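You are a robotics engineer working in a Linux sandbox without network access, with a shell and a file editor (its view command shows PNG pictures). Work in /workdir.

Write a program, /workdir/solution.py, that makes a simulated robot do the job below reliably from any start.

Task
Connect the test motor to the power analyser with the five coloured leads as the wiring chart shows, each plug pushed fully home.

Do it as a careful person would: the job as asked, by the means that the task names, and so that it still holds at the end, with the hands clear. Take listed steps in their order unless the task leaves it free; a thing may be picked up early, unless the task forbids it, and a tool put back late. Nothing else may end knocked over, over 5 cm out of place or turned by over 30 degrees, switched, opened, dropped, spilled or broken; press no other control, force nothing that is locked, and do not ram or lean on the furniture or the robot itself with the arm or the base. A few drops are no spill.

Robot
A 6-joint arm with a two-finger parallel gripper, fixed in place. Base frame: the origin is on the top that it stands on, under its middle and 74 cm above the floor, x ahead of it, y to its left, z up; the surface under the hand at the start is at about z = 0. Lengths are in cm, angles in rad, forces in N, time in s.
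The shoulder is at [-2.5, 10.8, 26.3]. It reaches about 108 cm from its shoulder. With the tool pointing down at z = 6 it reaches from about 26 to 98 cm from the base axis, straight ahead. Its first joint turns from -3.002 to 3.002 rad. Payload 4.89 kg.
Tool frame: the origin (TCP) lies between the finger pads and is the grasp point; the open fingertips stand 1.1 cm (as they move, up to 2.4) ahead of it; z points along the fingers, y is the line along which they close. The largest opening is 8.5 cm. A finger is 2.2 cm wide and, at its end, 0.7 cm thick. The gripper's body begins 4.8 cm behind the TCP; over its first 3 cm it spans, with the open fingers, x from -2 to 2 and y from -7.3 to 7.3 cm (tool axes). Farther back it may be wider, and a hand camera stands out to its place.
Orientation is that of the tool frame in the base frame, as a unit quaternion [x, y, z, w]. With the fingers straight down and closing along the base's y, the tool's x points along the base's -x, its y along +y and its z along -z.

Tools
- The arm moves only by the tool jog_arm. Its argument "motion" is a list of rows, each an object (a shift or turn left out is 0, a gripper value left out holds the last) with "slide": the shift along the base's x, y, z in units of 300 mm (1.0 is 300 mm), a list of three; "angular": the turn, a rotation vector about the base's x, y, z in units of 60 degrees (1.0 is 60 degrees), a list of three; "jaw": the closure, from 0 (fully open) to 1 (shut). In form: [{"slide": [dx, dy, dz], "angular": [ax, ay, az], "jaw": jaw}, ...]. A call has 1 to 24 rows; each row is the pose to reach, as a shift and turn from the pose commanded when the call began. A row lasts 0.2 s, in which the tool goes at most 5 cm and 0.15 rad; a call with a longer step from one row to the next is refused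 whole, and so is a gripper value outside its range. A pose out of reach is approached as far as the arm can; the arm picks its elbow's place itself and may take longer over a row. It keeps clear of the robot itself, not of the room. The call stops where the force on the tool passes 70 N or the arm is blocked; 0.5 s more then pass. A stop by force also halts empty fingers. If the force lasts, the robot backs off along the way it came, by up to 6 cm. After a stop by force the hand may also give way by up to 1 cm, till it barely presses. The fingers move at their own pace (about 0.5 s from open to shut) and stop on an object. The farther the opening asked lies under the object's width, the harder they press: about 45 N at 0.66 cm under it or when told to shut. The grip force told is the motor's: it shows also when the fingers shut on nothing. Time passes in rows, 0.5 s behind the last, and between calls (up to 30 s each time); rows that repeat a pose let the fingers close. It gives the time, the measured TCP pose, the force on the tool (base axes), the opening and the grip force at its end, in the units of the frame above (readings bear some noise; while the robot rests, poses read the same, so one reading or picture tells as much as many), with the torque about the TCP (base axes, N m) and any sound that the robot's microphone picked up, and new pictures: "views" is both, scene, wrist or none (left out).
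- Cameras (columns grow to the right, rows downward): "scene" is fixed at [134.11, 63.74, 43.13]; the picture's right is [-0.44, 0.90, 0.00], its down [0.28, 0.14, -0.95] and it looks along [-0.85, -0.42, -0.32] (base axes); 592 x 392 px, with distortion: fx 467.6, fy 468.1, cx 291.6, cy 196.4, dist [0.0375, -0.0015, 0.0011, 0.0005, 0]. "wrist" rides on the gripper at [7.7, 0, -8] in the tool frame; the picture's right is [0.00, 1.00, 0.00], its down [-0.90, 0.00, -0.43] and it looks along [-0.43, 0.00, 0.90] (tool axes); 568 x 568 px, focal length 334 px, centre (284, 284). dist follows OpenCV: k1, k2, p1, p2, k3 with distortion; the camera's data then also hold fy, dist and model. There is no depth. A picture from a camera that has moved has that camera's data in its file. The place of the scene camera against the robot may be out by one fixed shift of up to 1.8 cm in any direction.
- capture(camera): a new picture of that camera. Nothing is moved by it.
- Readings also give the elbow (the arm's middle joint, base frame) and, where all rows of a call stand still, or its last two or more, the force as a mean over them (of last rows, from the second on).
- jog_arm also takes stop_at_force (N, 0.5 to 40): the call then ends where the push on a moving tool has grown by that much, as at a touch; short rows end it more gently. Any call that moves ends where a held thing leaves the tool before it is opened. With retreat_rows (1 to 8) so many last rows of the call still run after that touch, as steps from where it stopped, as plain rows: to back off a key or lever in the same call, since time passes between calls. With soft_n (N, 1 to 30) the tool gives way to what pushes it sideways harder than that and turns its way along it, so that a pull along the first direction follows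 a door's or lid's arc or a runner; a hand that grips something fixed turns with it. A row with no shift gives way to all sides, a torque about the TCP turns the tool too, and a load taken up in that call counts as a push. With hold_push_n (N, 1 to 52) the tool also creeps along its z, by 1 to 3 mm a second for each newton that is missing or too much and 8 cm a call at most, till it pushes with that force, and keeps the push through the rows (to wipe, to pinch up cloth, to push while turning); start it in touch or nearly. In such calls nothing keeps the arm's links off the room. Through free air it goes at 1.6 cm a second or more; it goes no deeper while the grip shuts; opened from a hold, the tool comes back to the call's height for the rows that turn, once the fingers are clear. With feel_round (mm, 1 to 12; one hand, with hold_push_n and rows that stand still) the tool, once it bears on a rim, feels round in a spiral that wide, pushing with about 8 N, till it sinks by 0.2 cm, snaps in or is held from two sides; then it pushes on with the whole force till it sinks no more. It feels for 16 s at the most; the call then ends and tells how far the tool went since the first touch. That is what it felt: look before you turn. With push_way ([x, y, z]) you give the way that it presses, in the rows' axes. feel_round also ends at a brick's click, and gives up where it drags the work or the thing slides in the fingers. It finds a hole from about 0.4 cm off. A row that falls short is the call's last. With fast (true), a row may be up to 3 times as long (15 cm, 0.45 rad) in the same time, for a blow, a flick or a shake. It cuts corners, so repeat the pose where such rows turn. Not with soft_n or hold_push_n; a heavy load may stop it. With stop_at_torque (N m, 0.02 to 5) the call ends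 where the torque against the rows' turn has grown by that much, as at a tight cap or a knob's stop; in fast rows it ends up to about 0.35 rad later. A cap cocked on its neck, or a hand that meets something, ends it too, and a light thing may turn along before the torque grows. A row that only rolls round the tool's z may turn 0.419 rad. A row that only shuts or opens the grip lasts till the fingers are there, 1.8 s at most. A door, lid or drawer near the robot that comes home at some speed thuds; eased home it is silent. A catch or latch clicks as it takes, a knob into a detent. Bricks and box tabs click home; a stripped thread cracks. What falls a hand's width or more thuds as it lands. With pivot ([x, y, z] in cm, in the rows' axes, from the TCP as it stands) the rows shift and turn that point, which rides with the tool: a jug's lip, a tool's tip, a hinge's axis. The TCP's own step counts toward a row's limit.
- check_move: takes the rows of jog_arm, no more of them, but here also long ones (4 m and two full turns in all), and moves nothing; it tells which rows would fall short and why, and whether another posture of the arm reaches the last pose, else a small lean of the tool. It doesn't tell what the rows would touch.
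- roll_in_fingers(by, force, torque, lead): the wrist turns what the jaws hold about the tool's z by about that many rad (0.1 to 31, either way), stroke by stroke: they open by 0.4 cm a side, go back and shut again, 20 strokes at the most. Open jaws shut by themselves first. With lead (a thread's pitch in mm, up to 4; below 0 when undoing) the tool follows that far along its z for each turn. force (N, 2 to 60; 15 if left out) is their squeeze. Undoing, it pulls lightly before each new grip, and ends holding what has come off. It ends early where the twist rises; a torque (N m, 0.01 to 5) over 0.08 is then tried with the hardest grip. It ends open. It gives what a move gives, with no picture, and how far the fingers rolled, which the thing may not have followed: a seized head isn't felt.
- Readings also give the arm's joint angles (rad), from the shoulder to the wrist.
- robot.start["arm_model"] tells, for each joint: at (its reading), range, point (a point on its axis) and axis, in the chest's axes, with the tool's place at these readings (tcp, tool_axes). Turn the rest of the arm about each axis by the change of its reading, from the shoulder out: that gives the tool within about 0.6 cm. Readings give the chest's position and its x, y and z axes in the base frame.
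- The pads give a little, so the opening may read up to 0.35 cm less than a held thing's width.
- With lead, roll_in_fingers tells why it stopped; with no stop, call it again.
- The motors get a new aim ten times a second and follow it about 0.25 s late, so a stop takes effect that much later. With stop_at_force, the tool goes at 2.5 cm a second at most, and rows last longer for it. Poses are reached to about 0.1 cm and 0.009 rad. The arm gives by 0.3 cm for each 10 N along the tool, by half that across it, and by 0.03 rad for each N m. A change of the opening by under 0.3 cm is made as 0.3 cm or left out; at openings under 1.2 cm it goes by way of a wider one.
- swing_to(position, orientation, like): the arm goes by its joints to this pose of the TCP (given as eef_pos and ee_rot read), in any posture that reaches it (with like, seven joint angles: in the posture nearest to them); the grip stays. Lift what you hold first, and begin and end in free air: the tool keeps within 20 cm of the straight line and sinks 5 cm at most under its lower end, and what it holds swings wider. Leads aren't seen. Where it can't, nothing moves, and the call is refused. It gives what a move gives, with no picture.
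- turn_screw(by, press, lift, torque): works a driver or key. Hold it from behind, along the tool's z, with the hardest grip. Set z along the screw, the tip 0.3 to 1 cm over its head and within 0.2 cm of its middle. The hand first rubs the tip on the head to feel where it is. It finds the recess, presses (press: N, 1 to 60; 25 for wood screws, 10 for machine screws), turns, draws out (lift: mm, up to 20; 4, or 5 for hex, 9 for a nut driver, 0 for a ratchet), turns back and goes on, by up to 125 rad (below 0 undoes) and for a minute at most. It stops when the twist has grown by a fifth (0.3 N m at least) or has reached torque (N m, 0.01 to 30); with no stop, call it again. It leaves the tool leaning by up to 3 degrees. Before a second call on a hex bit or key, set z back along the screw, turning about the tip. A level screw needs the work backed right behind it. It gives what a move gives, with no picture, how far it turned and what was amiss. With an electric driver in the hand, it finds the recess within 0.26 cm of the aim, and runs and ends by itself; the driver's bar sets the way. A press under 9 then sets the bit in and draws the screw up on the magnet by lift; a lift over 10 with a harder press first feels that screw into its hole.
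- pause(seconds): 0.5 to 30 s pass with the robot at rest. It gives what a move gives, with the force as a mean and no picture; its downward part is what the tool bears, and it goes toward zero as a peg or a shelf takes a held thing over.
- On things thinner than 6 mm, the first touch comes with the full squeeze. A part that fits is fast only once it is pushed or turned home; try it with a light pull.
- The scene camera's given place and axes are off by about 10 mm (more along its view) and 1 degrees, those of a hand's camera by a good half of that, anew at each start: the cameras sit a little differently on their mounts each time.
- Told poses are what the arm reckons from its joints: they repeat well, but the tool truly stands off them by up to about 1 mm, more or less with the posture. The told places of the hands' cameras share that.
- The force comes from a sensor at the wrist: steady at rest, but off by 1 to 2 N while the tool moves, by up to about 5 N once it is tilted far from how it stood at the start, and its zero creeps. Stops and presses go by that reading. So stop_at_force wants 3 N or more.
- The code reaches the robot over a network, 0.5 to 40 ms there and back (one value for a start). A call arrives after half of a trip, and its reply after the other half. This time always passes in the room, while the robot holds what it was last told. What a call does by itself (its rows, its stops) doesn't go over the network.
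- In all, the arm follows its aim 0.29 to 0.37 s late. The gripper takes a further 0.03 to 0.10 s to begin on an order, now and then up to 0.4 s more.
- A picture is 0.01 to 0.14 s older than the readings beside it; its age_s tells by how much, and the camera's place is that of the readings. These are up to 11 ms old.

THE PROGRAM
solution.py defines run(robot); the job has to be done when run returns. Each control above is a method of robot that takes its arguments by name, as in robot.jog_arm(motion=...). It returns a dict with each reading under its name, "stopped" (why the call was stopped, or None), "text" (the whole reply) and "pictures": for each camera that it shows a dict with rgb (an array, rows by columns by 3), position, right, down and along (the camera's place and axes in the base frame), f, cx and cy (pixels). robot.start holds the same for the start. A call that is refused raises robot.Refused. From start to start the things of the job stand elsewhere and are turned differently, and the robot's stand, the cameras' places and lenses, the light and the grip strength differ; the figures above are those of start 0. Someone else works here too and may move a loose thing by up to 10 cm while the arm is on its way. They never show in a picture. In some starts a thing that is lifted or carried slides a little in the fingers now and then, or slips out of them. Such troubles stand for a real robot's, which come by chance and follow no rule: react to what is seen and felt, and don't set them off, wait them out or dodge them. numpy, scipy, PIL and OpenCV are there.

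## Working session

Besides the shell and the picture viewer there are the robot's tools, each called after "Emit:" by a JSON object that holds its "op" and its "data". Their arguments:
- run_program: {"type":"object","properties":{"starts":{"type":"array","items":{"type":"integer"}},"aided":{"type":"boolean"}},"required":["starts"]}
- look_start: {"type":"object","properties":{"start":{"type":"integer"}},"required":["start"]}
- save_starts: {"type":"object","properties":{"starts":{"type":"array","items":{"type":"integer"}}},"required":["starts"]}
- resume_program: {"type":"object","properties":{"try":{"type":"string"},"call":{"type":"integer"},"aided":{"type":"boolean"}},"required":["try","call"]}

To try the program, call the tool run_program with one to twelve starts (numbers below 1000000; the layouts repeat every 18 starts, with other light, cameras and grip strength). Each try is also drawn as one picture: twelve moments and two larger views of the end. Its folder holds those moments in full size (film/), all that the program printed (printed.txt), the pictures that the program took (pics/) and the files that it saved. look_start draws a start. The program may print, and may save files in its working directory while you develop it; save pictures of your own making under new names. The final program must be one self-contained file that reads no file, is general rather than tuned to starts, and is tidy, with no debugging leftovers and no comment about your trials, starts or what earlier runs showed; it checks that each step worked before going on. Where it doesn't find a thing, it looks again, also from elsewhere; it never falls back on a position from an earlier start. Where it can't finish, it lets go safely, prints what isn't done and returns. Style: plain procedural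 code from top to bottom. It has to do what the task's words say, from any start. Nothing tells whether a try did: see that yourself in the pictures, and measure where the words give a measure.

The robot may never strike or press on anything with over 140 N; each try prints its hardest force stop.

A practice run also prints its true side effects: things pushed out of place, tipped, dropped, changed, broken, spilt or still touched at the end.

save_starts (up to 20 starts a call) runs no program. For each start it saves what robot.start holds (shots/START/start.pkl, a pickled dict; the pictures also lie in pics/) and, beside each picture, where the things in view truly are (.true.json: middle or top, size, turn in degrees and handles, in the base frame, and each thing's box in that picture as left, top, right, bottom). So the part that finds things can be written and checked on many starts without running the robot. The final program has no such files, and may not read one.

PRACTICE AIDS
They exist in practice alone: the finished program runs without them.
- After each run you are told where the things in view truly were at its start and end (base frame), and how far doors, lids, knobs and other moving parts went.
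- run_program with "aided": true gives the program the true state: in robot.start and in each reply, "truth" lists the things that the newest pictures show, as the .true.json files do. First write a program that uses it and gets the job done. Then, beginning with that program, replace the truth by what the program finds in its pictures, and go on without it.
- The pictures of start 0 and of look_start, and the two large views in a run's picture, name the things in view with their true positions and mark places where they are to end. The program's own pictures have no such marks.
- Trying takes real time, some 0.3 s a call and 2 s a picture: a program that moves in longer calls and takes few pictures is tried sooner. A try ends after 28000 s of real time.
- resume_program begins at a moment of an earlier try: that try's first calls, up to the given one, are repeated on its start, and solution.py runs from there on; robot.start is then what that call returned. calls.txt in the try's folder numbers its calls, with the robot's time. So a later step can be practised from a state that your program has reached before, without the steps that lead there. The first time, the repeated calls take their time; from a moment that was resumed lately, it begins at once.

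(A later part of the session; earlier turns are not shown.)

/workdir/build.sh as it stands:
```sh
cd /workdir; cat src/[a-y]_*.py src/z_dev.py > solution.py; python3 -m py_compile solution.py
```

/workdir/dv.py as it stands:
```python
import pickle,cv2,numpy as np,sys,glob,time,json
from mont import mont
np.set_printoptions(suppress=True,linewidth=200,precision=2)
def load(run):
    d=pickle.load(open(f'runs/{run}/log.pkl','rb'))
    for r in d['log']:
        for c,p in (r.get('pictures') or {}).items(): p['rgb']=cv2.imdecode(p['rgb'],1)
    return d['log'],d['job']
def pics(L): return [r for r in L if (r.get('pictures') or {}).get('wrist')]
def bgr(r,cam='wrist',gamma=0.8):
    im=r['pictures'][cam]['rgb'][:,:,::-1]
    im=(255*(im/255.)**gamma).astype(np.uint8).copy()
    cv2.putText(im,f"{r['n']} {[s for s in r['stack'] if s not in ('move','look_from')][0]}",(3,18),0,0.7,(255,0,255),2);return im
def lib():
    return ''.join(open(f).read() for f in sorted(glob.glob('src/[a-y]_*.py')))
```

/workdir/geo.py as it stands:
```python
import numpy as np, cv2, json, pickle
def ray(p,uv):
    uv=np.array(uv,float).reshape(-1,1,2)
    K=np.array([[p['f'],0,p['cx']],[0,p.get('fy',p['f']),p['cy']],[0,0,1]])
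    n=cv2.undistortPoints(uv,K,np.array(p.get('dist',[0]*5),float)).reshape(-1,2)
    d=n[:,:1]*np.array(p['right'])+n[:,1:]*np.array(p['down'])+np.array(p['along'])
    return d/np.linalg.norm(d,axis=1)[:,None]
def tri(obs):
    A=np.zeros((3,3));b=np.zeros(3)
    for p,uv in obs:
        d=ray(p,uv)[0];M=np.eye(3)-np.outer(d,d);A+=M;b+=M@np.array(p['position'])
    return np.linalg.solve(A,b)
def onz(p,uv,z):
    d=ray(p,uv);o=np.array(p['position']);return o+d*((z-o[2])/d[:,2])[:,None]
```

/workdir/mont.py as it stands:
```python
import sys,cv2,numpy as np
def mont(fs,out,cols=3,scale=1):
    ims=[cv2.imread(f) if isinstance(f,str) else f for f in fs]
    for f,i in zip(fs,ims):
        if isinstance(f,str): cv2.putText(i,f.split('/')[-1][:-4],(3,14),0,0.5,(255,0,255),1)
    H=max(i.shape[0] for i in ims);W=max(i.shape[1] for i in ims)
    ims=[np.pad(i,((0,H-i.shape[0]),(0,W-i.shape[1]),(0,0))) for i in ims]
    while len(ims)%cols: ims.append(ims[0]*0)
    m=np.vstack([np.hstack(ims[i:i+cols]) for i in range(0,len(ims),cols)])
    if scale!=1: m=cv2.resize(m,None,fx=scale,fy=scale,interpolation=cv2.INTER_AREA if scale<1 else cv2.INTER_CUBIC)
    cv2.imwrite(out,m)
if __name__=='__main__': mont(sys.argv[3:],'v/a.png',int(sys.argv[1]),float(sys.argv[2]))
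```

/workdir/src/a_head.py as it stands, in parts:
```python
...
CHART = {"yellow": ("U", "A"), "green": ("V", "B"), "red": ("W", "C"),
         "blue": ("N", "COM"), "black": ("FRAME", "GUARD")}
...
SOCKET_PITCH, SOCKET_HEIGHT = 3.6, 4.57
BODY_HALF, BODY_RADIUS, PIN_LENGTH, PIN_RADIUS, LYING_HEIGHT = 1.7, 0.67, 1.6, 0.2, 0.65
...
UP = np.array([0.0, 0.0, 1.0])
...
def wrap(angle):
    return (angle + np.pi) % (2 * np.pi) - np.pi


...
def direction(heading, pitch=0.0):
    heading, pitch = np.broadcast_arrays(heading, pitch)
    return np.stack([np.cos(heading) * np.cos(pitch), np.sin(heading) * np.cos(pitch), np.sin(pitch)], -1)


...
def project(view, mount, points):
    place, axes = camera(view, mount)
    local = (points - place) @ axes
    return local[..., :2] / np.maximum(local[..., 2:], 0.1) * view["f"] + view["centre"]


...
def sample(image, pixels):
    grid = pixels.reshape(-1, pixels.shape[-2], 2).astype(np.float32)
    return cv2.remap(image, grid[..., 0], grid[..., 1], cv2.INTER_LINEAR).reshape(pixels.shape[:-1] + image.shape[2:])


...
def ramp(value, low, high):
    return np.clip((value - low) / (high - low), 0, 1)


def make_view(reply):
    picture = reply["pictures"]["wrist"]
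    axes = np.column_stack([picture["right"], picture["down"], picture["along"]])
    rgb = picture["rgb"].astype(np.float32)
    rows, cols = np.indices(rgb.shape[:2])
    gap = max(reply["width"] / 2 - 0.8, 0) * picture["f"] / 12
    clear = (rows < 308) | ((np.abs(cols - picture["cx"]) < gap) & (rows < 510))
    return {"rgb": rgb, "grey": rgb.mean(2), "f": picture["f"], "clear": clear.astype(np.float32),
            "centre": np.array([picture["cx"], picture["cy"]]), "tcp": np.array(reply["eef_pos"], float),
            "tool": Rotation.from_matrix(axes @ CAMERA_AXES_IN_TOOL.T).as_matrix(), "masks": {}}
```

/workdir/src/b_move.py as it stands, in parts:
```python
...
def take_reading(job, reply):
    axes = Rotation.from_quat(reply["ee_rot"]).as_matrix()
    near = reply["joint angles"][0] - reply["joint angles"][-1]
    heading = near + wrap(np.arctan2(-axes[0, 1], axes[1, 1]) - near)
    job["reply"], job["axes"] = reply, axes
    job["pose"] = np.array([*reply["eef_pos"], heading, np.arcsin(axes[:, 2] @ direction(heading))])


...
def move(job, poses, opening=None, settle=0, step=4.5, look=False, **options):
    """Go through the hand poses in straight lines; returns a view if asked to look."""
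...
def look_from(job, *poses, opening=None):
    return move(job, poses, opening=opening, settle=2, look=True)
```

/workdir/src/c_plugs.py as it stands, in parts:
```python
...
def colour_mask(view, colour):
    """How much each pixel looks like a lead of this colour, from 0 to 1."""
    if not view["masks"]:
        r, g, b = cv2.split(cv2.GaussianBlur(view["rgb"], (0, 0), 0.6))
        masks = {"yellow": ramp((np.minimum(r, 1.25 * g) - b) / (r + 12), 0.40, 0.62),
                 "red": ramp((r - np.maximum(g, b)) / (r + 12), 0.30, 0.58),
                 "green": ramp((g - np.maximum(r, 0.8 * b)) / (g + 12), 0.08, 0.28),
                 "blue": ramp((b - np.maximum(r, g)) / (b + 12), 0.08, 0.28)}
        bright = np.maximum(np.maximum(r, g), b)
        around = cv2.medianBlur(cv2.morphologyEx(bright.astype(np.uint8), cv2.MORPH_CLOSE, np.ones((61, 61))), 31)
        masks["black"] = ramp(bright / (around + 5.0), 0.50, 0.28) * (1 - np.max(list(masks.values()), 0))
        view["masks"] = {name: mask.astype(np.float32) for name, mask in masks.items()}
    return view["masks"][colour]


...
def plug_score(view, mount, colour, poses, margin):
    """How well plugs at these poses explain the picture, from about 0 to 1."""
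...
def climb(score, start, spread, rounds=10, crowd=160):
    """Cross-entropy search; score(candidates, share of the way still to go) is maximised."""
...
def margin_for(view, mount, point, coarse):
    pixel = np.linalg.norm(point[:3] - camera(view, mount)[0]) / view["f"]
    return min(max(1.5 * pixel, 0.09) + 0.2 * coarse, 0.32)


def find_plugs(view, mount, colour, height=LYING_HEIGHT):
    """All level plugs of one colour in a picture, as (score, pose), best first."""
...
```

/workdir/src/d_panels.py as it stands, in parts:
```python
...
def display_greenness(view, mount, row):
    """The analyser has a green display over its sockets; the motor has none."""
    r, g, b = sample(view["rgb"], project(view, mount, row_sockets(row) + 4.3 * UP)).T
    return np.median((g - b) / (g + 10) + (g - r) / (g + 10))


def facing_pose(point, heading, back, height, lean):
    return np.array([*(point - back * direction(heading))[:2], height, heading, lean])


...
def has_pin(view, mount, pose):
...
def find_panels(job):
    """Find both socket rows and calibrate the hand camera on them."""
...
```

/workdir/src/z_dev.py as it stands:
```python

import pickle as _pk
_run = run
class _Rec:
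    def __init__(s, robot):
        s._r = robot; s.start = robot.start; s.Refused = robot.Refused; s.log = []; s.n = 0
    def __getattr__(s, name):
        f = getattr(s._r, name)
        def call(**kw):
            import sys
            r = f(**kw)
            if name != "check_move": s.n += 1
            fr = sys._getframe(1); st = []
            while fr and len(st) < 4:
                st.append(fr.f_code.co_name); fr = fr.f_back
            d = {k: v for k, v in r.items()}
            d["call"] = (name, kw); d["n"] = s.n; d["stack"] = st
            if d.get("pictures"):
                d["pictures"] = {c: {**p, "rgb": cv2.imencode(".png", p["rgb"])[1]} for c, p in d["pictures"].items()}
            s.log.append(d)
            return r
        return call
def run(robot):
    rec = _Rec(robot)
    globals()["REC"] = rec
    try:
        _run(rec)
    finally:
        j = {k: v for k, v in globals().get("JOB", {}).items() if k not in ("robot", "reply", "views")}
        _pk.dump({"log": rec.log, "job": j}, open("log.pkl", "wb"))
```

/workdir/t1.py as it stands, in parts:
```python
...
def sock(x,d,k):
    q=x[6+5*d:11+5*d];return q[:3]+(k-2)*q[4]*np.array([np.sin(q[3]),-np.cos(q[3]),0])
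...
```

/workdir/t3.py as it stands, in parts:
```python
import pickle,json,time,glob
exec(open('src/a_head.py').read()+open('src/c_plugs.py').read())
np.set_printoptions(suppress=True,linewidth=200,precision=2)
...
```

View /workdir/v/a.png

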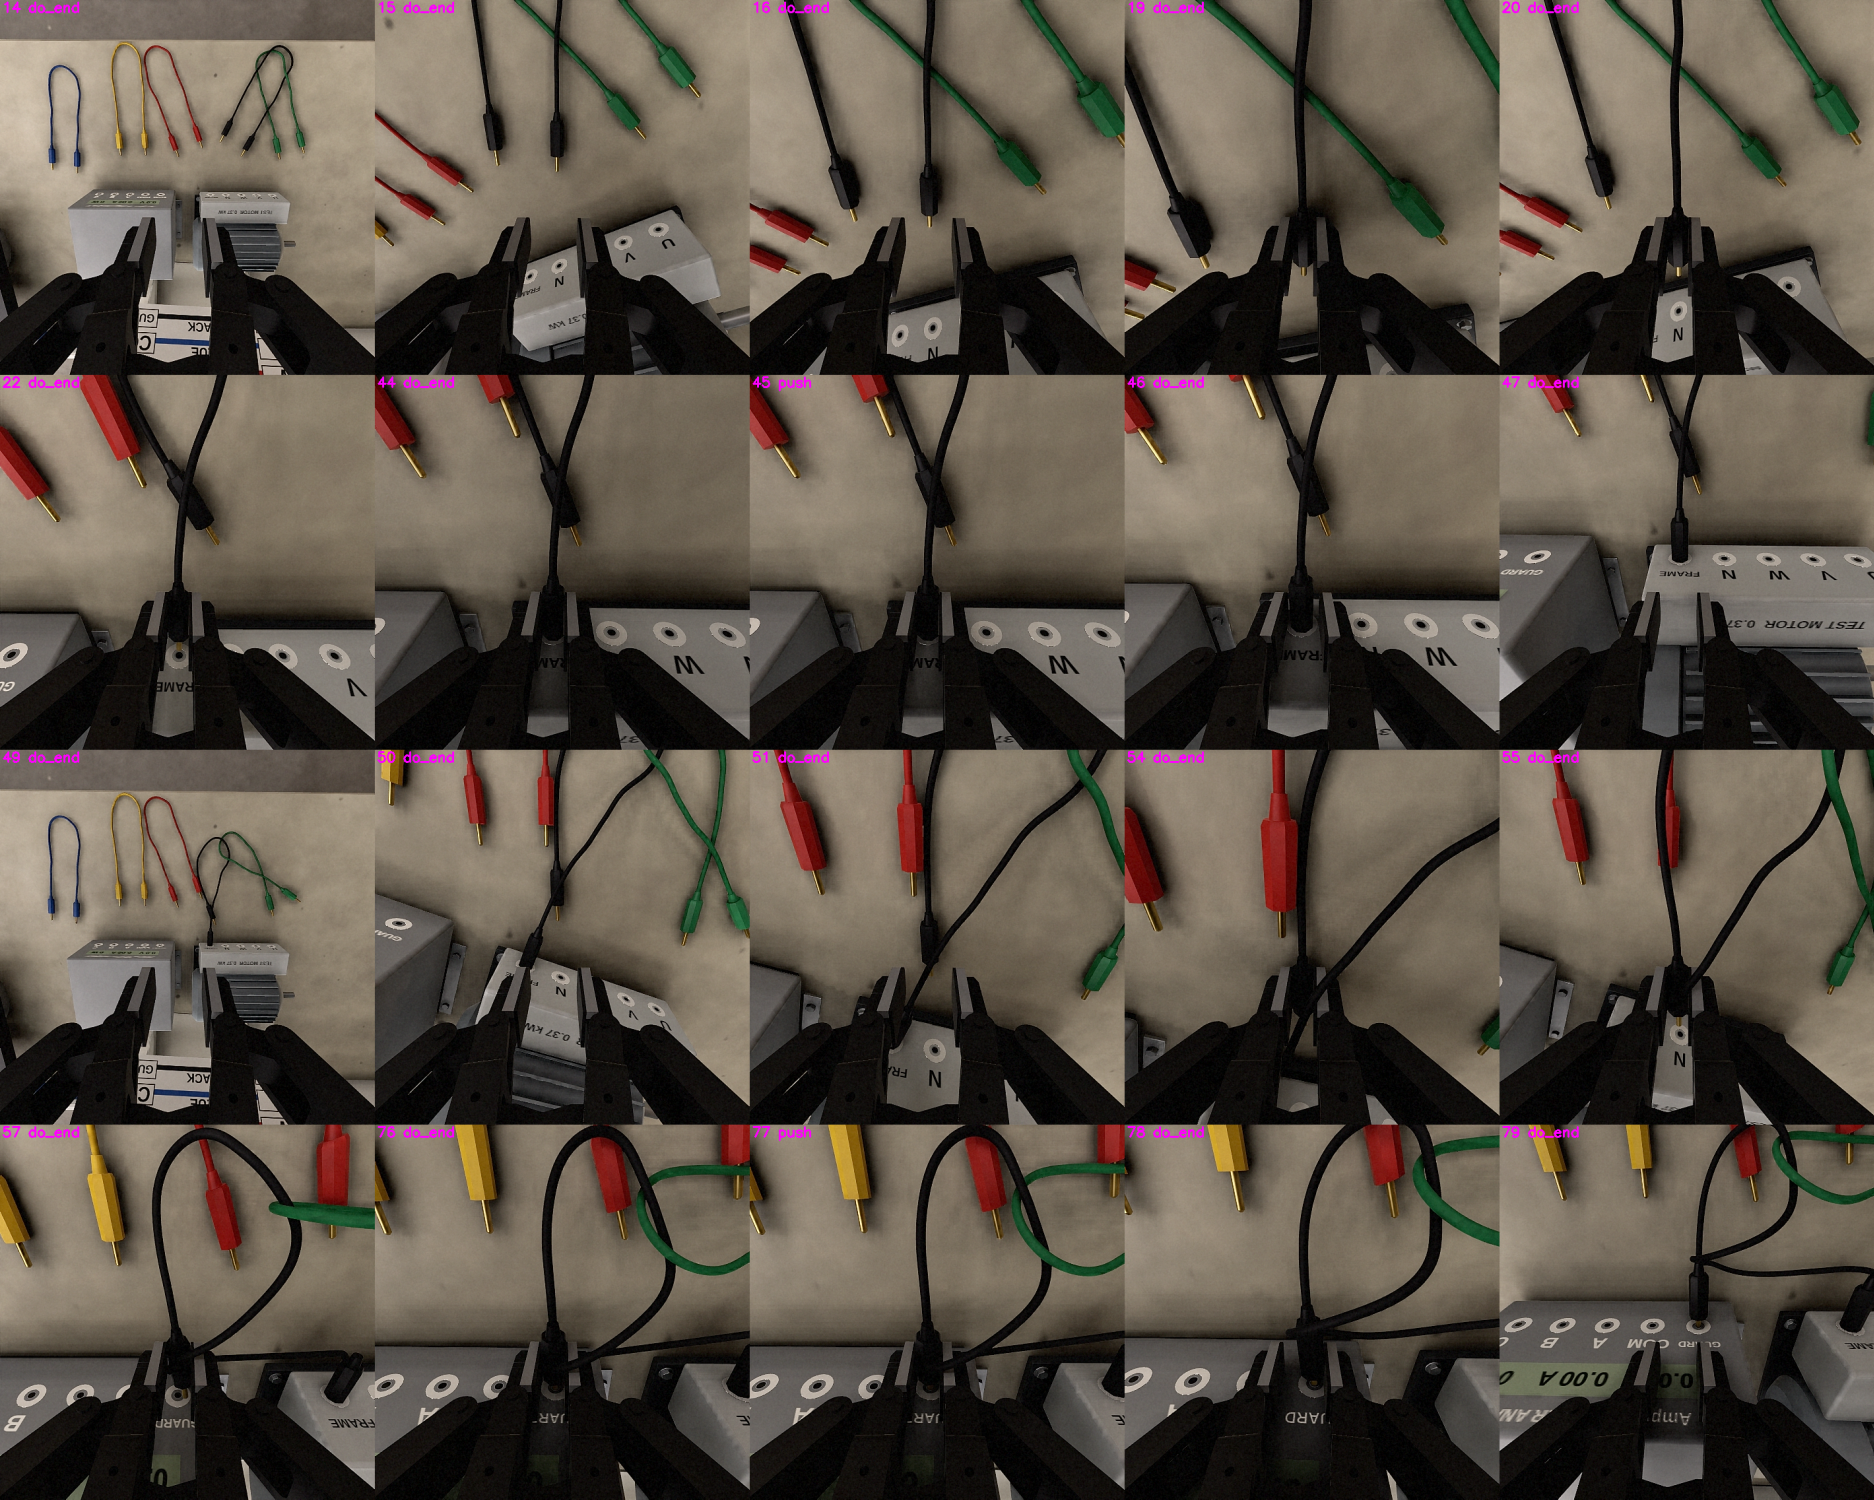

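```bash
cd /workdir; cat > t6.py <<'E'
from dv import *
exec(lib())
out=[]
L,J=load('005_start0');P={r['n']:r for r in pics(L)}
rs=[P[16],P[19]]
for s,n in ((7,7),(6,None),(5,None)):
    L,J=load(f'004_start{s}');rs.append(pics(L)[-8])
for r in rs:
    out.append(bgr(r,gamma=0.6))
for r in rs:
    v=make_view(r);m=np.zeros((568,568,3))
    for c,k in (('yellow',(0,1,1)),('red',(0,0,1)),('green',(0,1,0)),('blue',(1,0,0)),('black',(1,1,1))): m+=colour_mask(v,c)[...,None]*k
    out.append((m.clip(0,1)*255).astype(np.uint8))
for r in rs:
    f=cv2.GaussianBlur(r['pictures']['wrist']['rgb'].astype(np.float32),(0,0),1.0)
    c=np.log((f[...,2]+6)/(f[...,0]+6));c-=np.median(c[:300])
    out.append(cv2.cvtColor(((c*400+60).clip(0,255)).astype(np.uint8),cv2.COLOR_GRAY2BGR))
mont(out,'v/a.png',5,0.66)
print(P[16]['pictures']['wrist']['rgb'][280,255:300:2])
E
python3 t6.py | tr '\n' ' '
```

```text
[[66 58 48]  [50 45 40]  [13 12 14]  [ 8  9 10]  [10  9  9]  [ 6  5  7]  [ 9  9  8]  [10  9  8]  [ 7  8  7]  [ 7  6  6]  [ 6  7  7]  [ 4  4  1]  [ 6  3  4]  [ 7  5  3]  [ 4  4  3]  [ 5  4  2]  [ 8  6  4]  [11  9  5]  [19 16 11]  [26 23 15]  [39 33 24]  [43 36 26]  [44 36 26]] 
```

View /workdir/v/a.png

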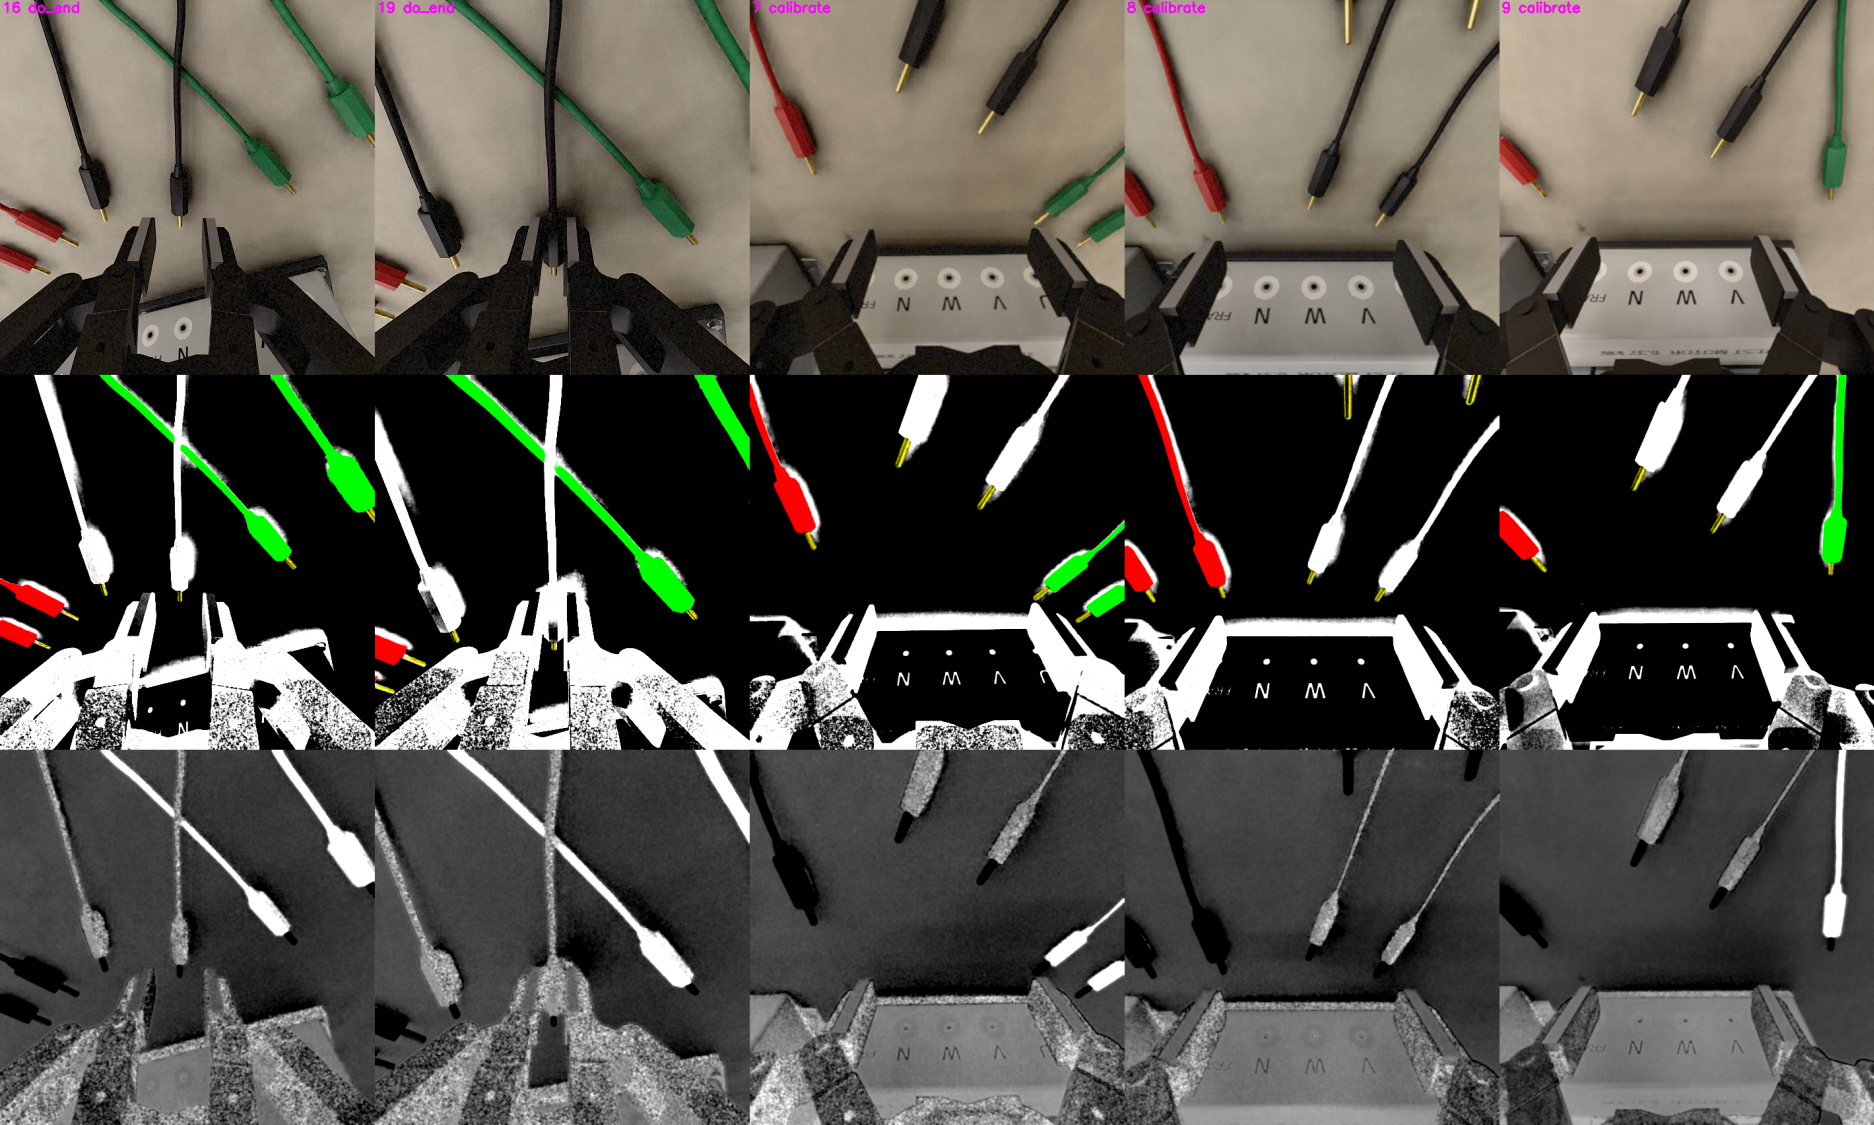

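```bash
cd /workdir; cat > t7.py <<'E'
from dv import *
exec(lib())
L,J=load('005_start0');P={r['n']:r for r in pics(L)};m=J['mount']
def ortho(v,o,a,b,ra,rb,k):
    A=np.arange(*ra,1/k);B=np.arange(*rb,1/k)
    im=sample(v['rgb'],project(v,m,o+A[None,:,None]*a+B[:,None,None]*b))[...,::-1]
    im=(255*(im/255)**.6).astype(np.uint8).copy()
    for t in range(int(ra[0]),int(ra[1]),5):
        x=int((t-ra[0])*k);cv2.line(im,(x,0),(x,9999),(0,160,0),1);cv2.putText(im,str(t),(x+2,12),0,.4,(0,0,255),1)
    for t in range(int(rb[0]),int(rb[1]),5):
        y=int((t-rb[0])*k);cv2.line(im,(0,y),(9999,y),(0,160,0),1);cv2.putText(im,str(t),(2,y+12),0,.4,(0,0,255),1)
    return im
X,Y=np.eye(3)[:2];mid=(J['rows'][0]+J['rows'][1])[:3]/2;mid[2]=0
a=ortho(make_view(P[4]),mid,X,-UP,(-30,30),(-15,5),15)
b=ortho(make_view(P[2]),mid+11.5*UP,X,Y,(-30,30),(-25,5),15)
c=ortho(make_view(P[2]),mid+1*UP,X,Y,(-30,30),(-25,5),15)
d=ortho(make_view(P[3]),mid,X,Y,(-50,50),(-10,40),9)
mont([a,b,c,d],'v/a.png',2)
from geo import tri
E
python3 t7.py
```

```text
(no output)
```

View /workdir/v/a.png

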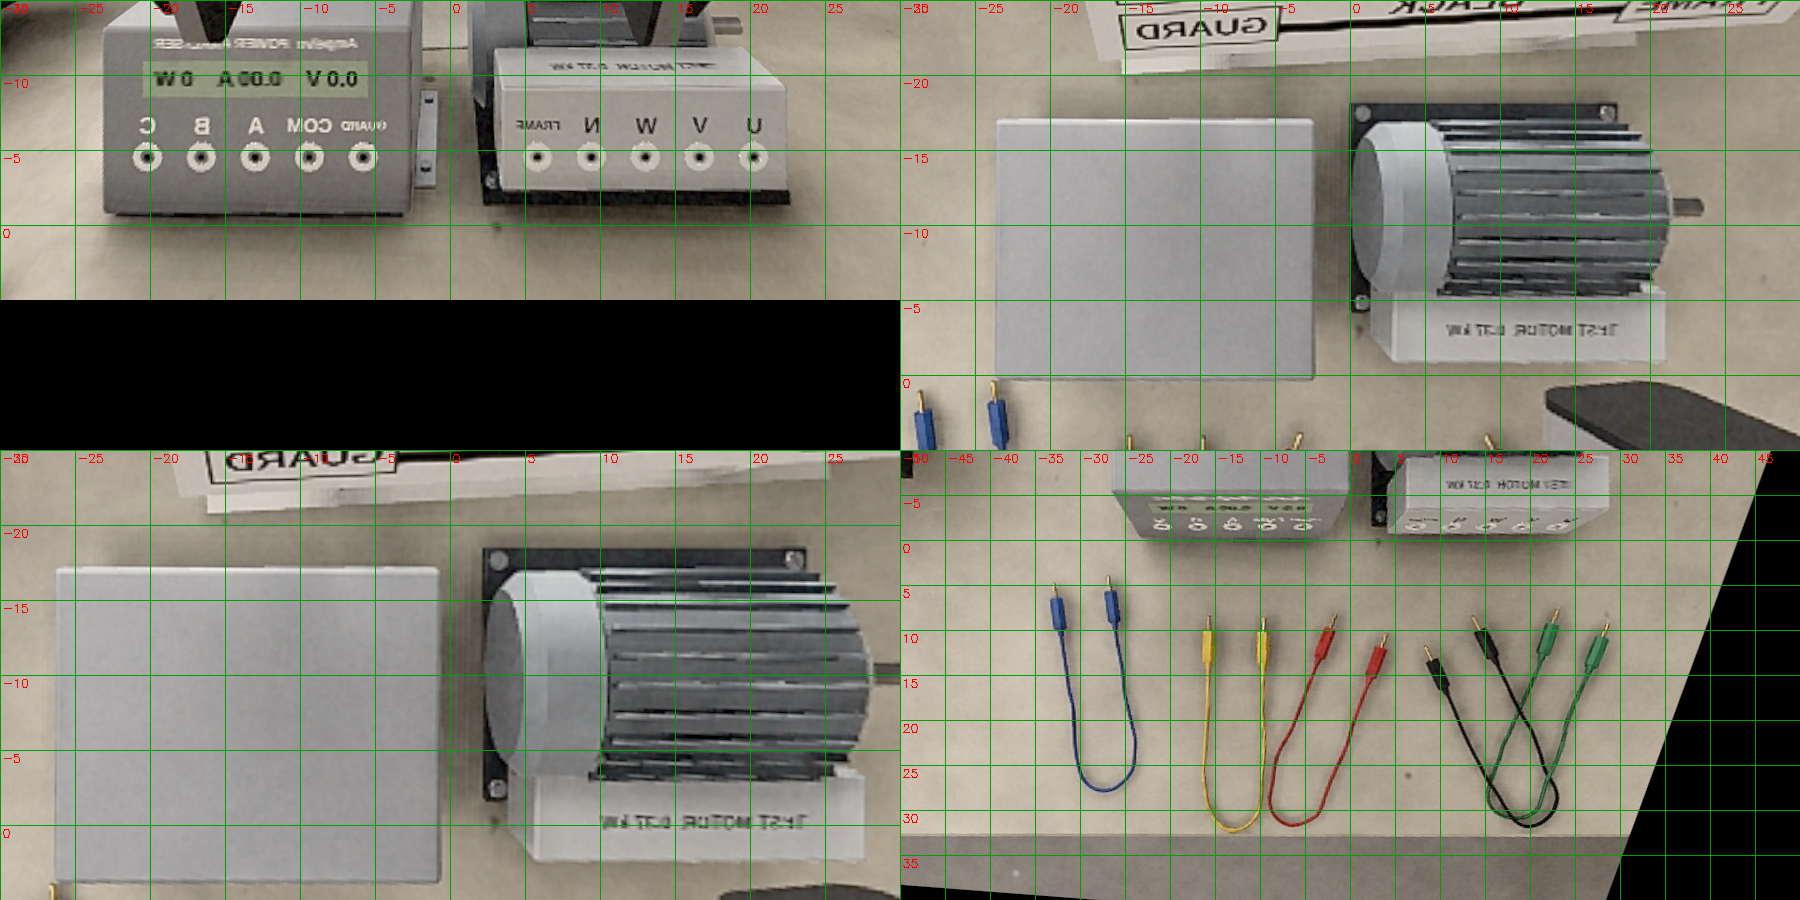

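```bash
cd /workdir; python3 - <<'E'
s=open('src/c_plugs.py').read()
old=s[s.index('        bright = np.maximum'):s.index('        view["masks"] = {name')]
new='''        # Shadows keep the bench's warm tint, while black plastic is neutral or very dark.
        bright = np.maximum(np.maximum(r, g), b)
        small = cv2.resize(bright, None, fx=0.25, fy=0.25, interpolation=cv2.INTER_AREA).astype(np.uint8)
        around = cv2.resize(cv2.medianBlur(cv2.morphologyEx(small, cv2.MORPH_CLOSE, np.ones((31, 31))), 15), r.shape[::-1])
        shade = bright / (around + 5.0)
        soft = cv2.GaussianBlur(view["rgb"], (0, 0), 1.1)
        tint = np.log((soft[..., 2] + 2) / (soft[..., 0] + 2))
        tint -= view["bench_tint"]
        masks["black"] = ramp(shade - 1.1 * np.clip(tint, -0.05, 0.28), 0.26, 0.10) * (1 - np.max(list(masks.values()), 0))
'''
s=s.replace(old,new);open('src/c_plugs.py','w').write(s)
s=open('src/a_head.py').read()
s=s.replace('''    return {"rgb": rgb,''','''    tint = np.log((rgb[:308, :, 2] + 2) / (rgb[:308, :, 0] + 2))
    return {"bench_tint": np.percentile(tint, 35), "rgb": rgb,''')
open('src/a_head.py','w').write(s)
s=open('src/d_panels.py').read().replace('4.3 * UP','5.2 * UP');open('src/d_panels.py','w').write(s)
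E
cat > src/e_main.py <<'E'
LEAN=0.17
def fit_plug(views, mount, colour, pose):
    def score(poses, coarse):
        return np.mean([plug_score(v, mount, colour, poses, margin_for(v, mount, pose, coarse)) for v in views], 0)
    return climb(score, pose, [0.2, 0.2, 0.2, 0.06, 0.06], rounds=12, crowd=200)

def show(job,tag):
    r=job['reply'];print(tag,r['time_s'],r['eef_pos'],job['pose'][3:].round(3),r['ft_force'],r['width'],(r['stopped'] or '')[:60],r['text'].split('heard')[1:])

def both(job): job['robot'].capture(camera='scene')

def do_end(job,colour,label,first):
    m=job['mount'];sock,h=job['sockets'][label];f=direction(h)
    mid=(job["rows"][0] + job["rows"][1]) / 2
    v=look_from(job,[*job['pose'][:2],16,*job['pose'][3:]], facing_pose(mid[:3]+[5,0,0], h, 10, 44, -0.15),opening=2.6)
    c=[(s,p) for s,p in find_plugs(v,m,colour) if s>0.62 and 0<(mid[:3]-p[:3])@direction(h) and has_pin(v,m,p) and all(np.linalg.norm(p[:2]-q[:2])>5 or abs(wrap(p[3]-h))>0.5 for q in job['done'].get(colour,[]))][:2]
    print(colour,label,[(round(float(s),2),p.round(1).tolist()) for s,p in c])
    if not c: return False
    p=min(c,key=lambda q:np.linalg.norm(q[1][:3]-mid[:3]))[1]
    v1=look_from(job,facing_pose(p[:3],p[3],-3,17,0.0))
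    v2=look_from(job,facing_pose(p[:3],p[3],0,9,LEAN))
    p,s=fit_plug([v1,v2],m,colour,p)
    print('fit',p.round(2).tolist(),s)
    g=facing_pose(p[:3],p[3],0.6,2.62,LEAN)
    move(job,[g+[0,0,0.5,0,0]],stop_at_force=8)
    move(job,[g-[0,0,0.3,0,0]],step=0.2,stop_at_force=4);show(job,'touch')
    move(job,[job['pose']+[0,0,0.05,0,0]],opening=0,settle=2,look=True);show(job,'shut')
    if not 1.2<job['reply']['width']<1.45:
        move(job,[job['pose']+[0,0,8,0,0]],opening=2.6);return False
    table=mid[2]-SOCKET_HEIGHT
    off=(np.array([*p[:2],table+0.65])-job['pose'][:3]);ahead=off@direction(job['pose'][3]);dz=off[2]
    pre=facing_pose(sock,h,ahead+BODY_HALF+PIN_LENGTH+0.8,sock[2]-dz,LEAN)
    if first:
        T=sock-22*f+[28,0,0]
        look_from(job,[*(p[:3]-8*f)[:2],25,*job['pose'][3:]]);show(job,'half');both(job)
        look_from(job,[*(p[:3]-8*f)[:2],52,h,LEAN]);show(job,'top');both(job)
        look_from(job,[*(T+5*f)[:2],50,h,LEAN]);both(job)
        print('T',T)
        move(job,[[*(T+5*f)[:2],44,h,LEAN],[*(pre[:2]-3*f[:2]),12,h,LEAN]],step=2.5);show(job,'laid');both(job)
    else:
        move(job,[[*job['pose'][:2],11,*job['pose'][3:]],[*(pre[:2]-3*f[:2]),11,h,LEAN]],step=3);show(job,'over')
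    look_from(job,pre);show(job,'pre')
    def depth(): return (job['pose'][:3]-pre[:3])@f-0.8
    def to(d): return pre+[*((d+0.8)*f),0,0]
    move(job,[to(0.7)],step=0.25,stop_at_force=14);show(job,'in %.2f'%depth())
    ok=not job['reply']['stopped']
    if ok:
        move(job,[to(2.3)],step=0.4,settle=1);show(job,'push %.2f'%depth())
        for i in range(4):
            if job['reply']['ft_force']@-f>40 or (depth()>1.45 and job['reply']['ft_force']@-f>15): break
            take_reading(job,job['robot'].jog_arm(motion=[{'slide':(0.3*f/30).tolist()}]));show(job,'more %.2f'%depth())
        take_reading(job,job['robot'].jog_arm(motion=[{'slide':(-0.5*f/30).tolist()}]));show(job,'ease %.2f'%depth())
    else:
        move(job,[to(-3)])
    move(job,[job['pose']],opening=2.2,settle=1)
    look_from(job,job['pose']+[0,0,6,0,0])
    job['done'].setdefault(colour,[]).append(sock)
    return ok

def run(robot):
    job = {"robot": robot, "mount": np.zeros(6), "axis": np.array(robot.start["arm_model"]["point"][0][:2]),'done':{}}
    globals()["JOB"] = job
    take_reading(job, robot.start)
    if not find_panels(job):
        print("no panels")
        return
    if abs(robot.start['eef_pos'][0]-43.94)<0.1:
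        move(job,[[85,40,25,np.radians(-64),0]],opening=2.6,settle=2,views='scene')
        move(job,[[85,40,25,np.radians(26),0]],opening=2.6,settle=2,views='scene')
    for c in ('red','black'):
        ends=sorted(CHART[c],key=lambda l:job['sockets'][l][0][0])
        if do_end(job,c,ends[0],True): do_end(job,c,ends[1],False)
    mid = (job["rows"][0] + job["rows"][1]) / 2
    look_from(job,[*job['pose'][:2],16,*job['pose'][3:]],facing_pose(mid[:3], job["rows"][0][3], 10, 36, -0.1))
E
sh build.sh; python3 t6.py >/dev/null; python3 -c "
import cv2;a=cv2.imread('v/a.png');cv2.imwrite('v/b.png',a[375:750])"
```

```text
(no output)
```

View /workdir/v/b.png

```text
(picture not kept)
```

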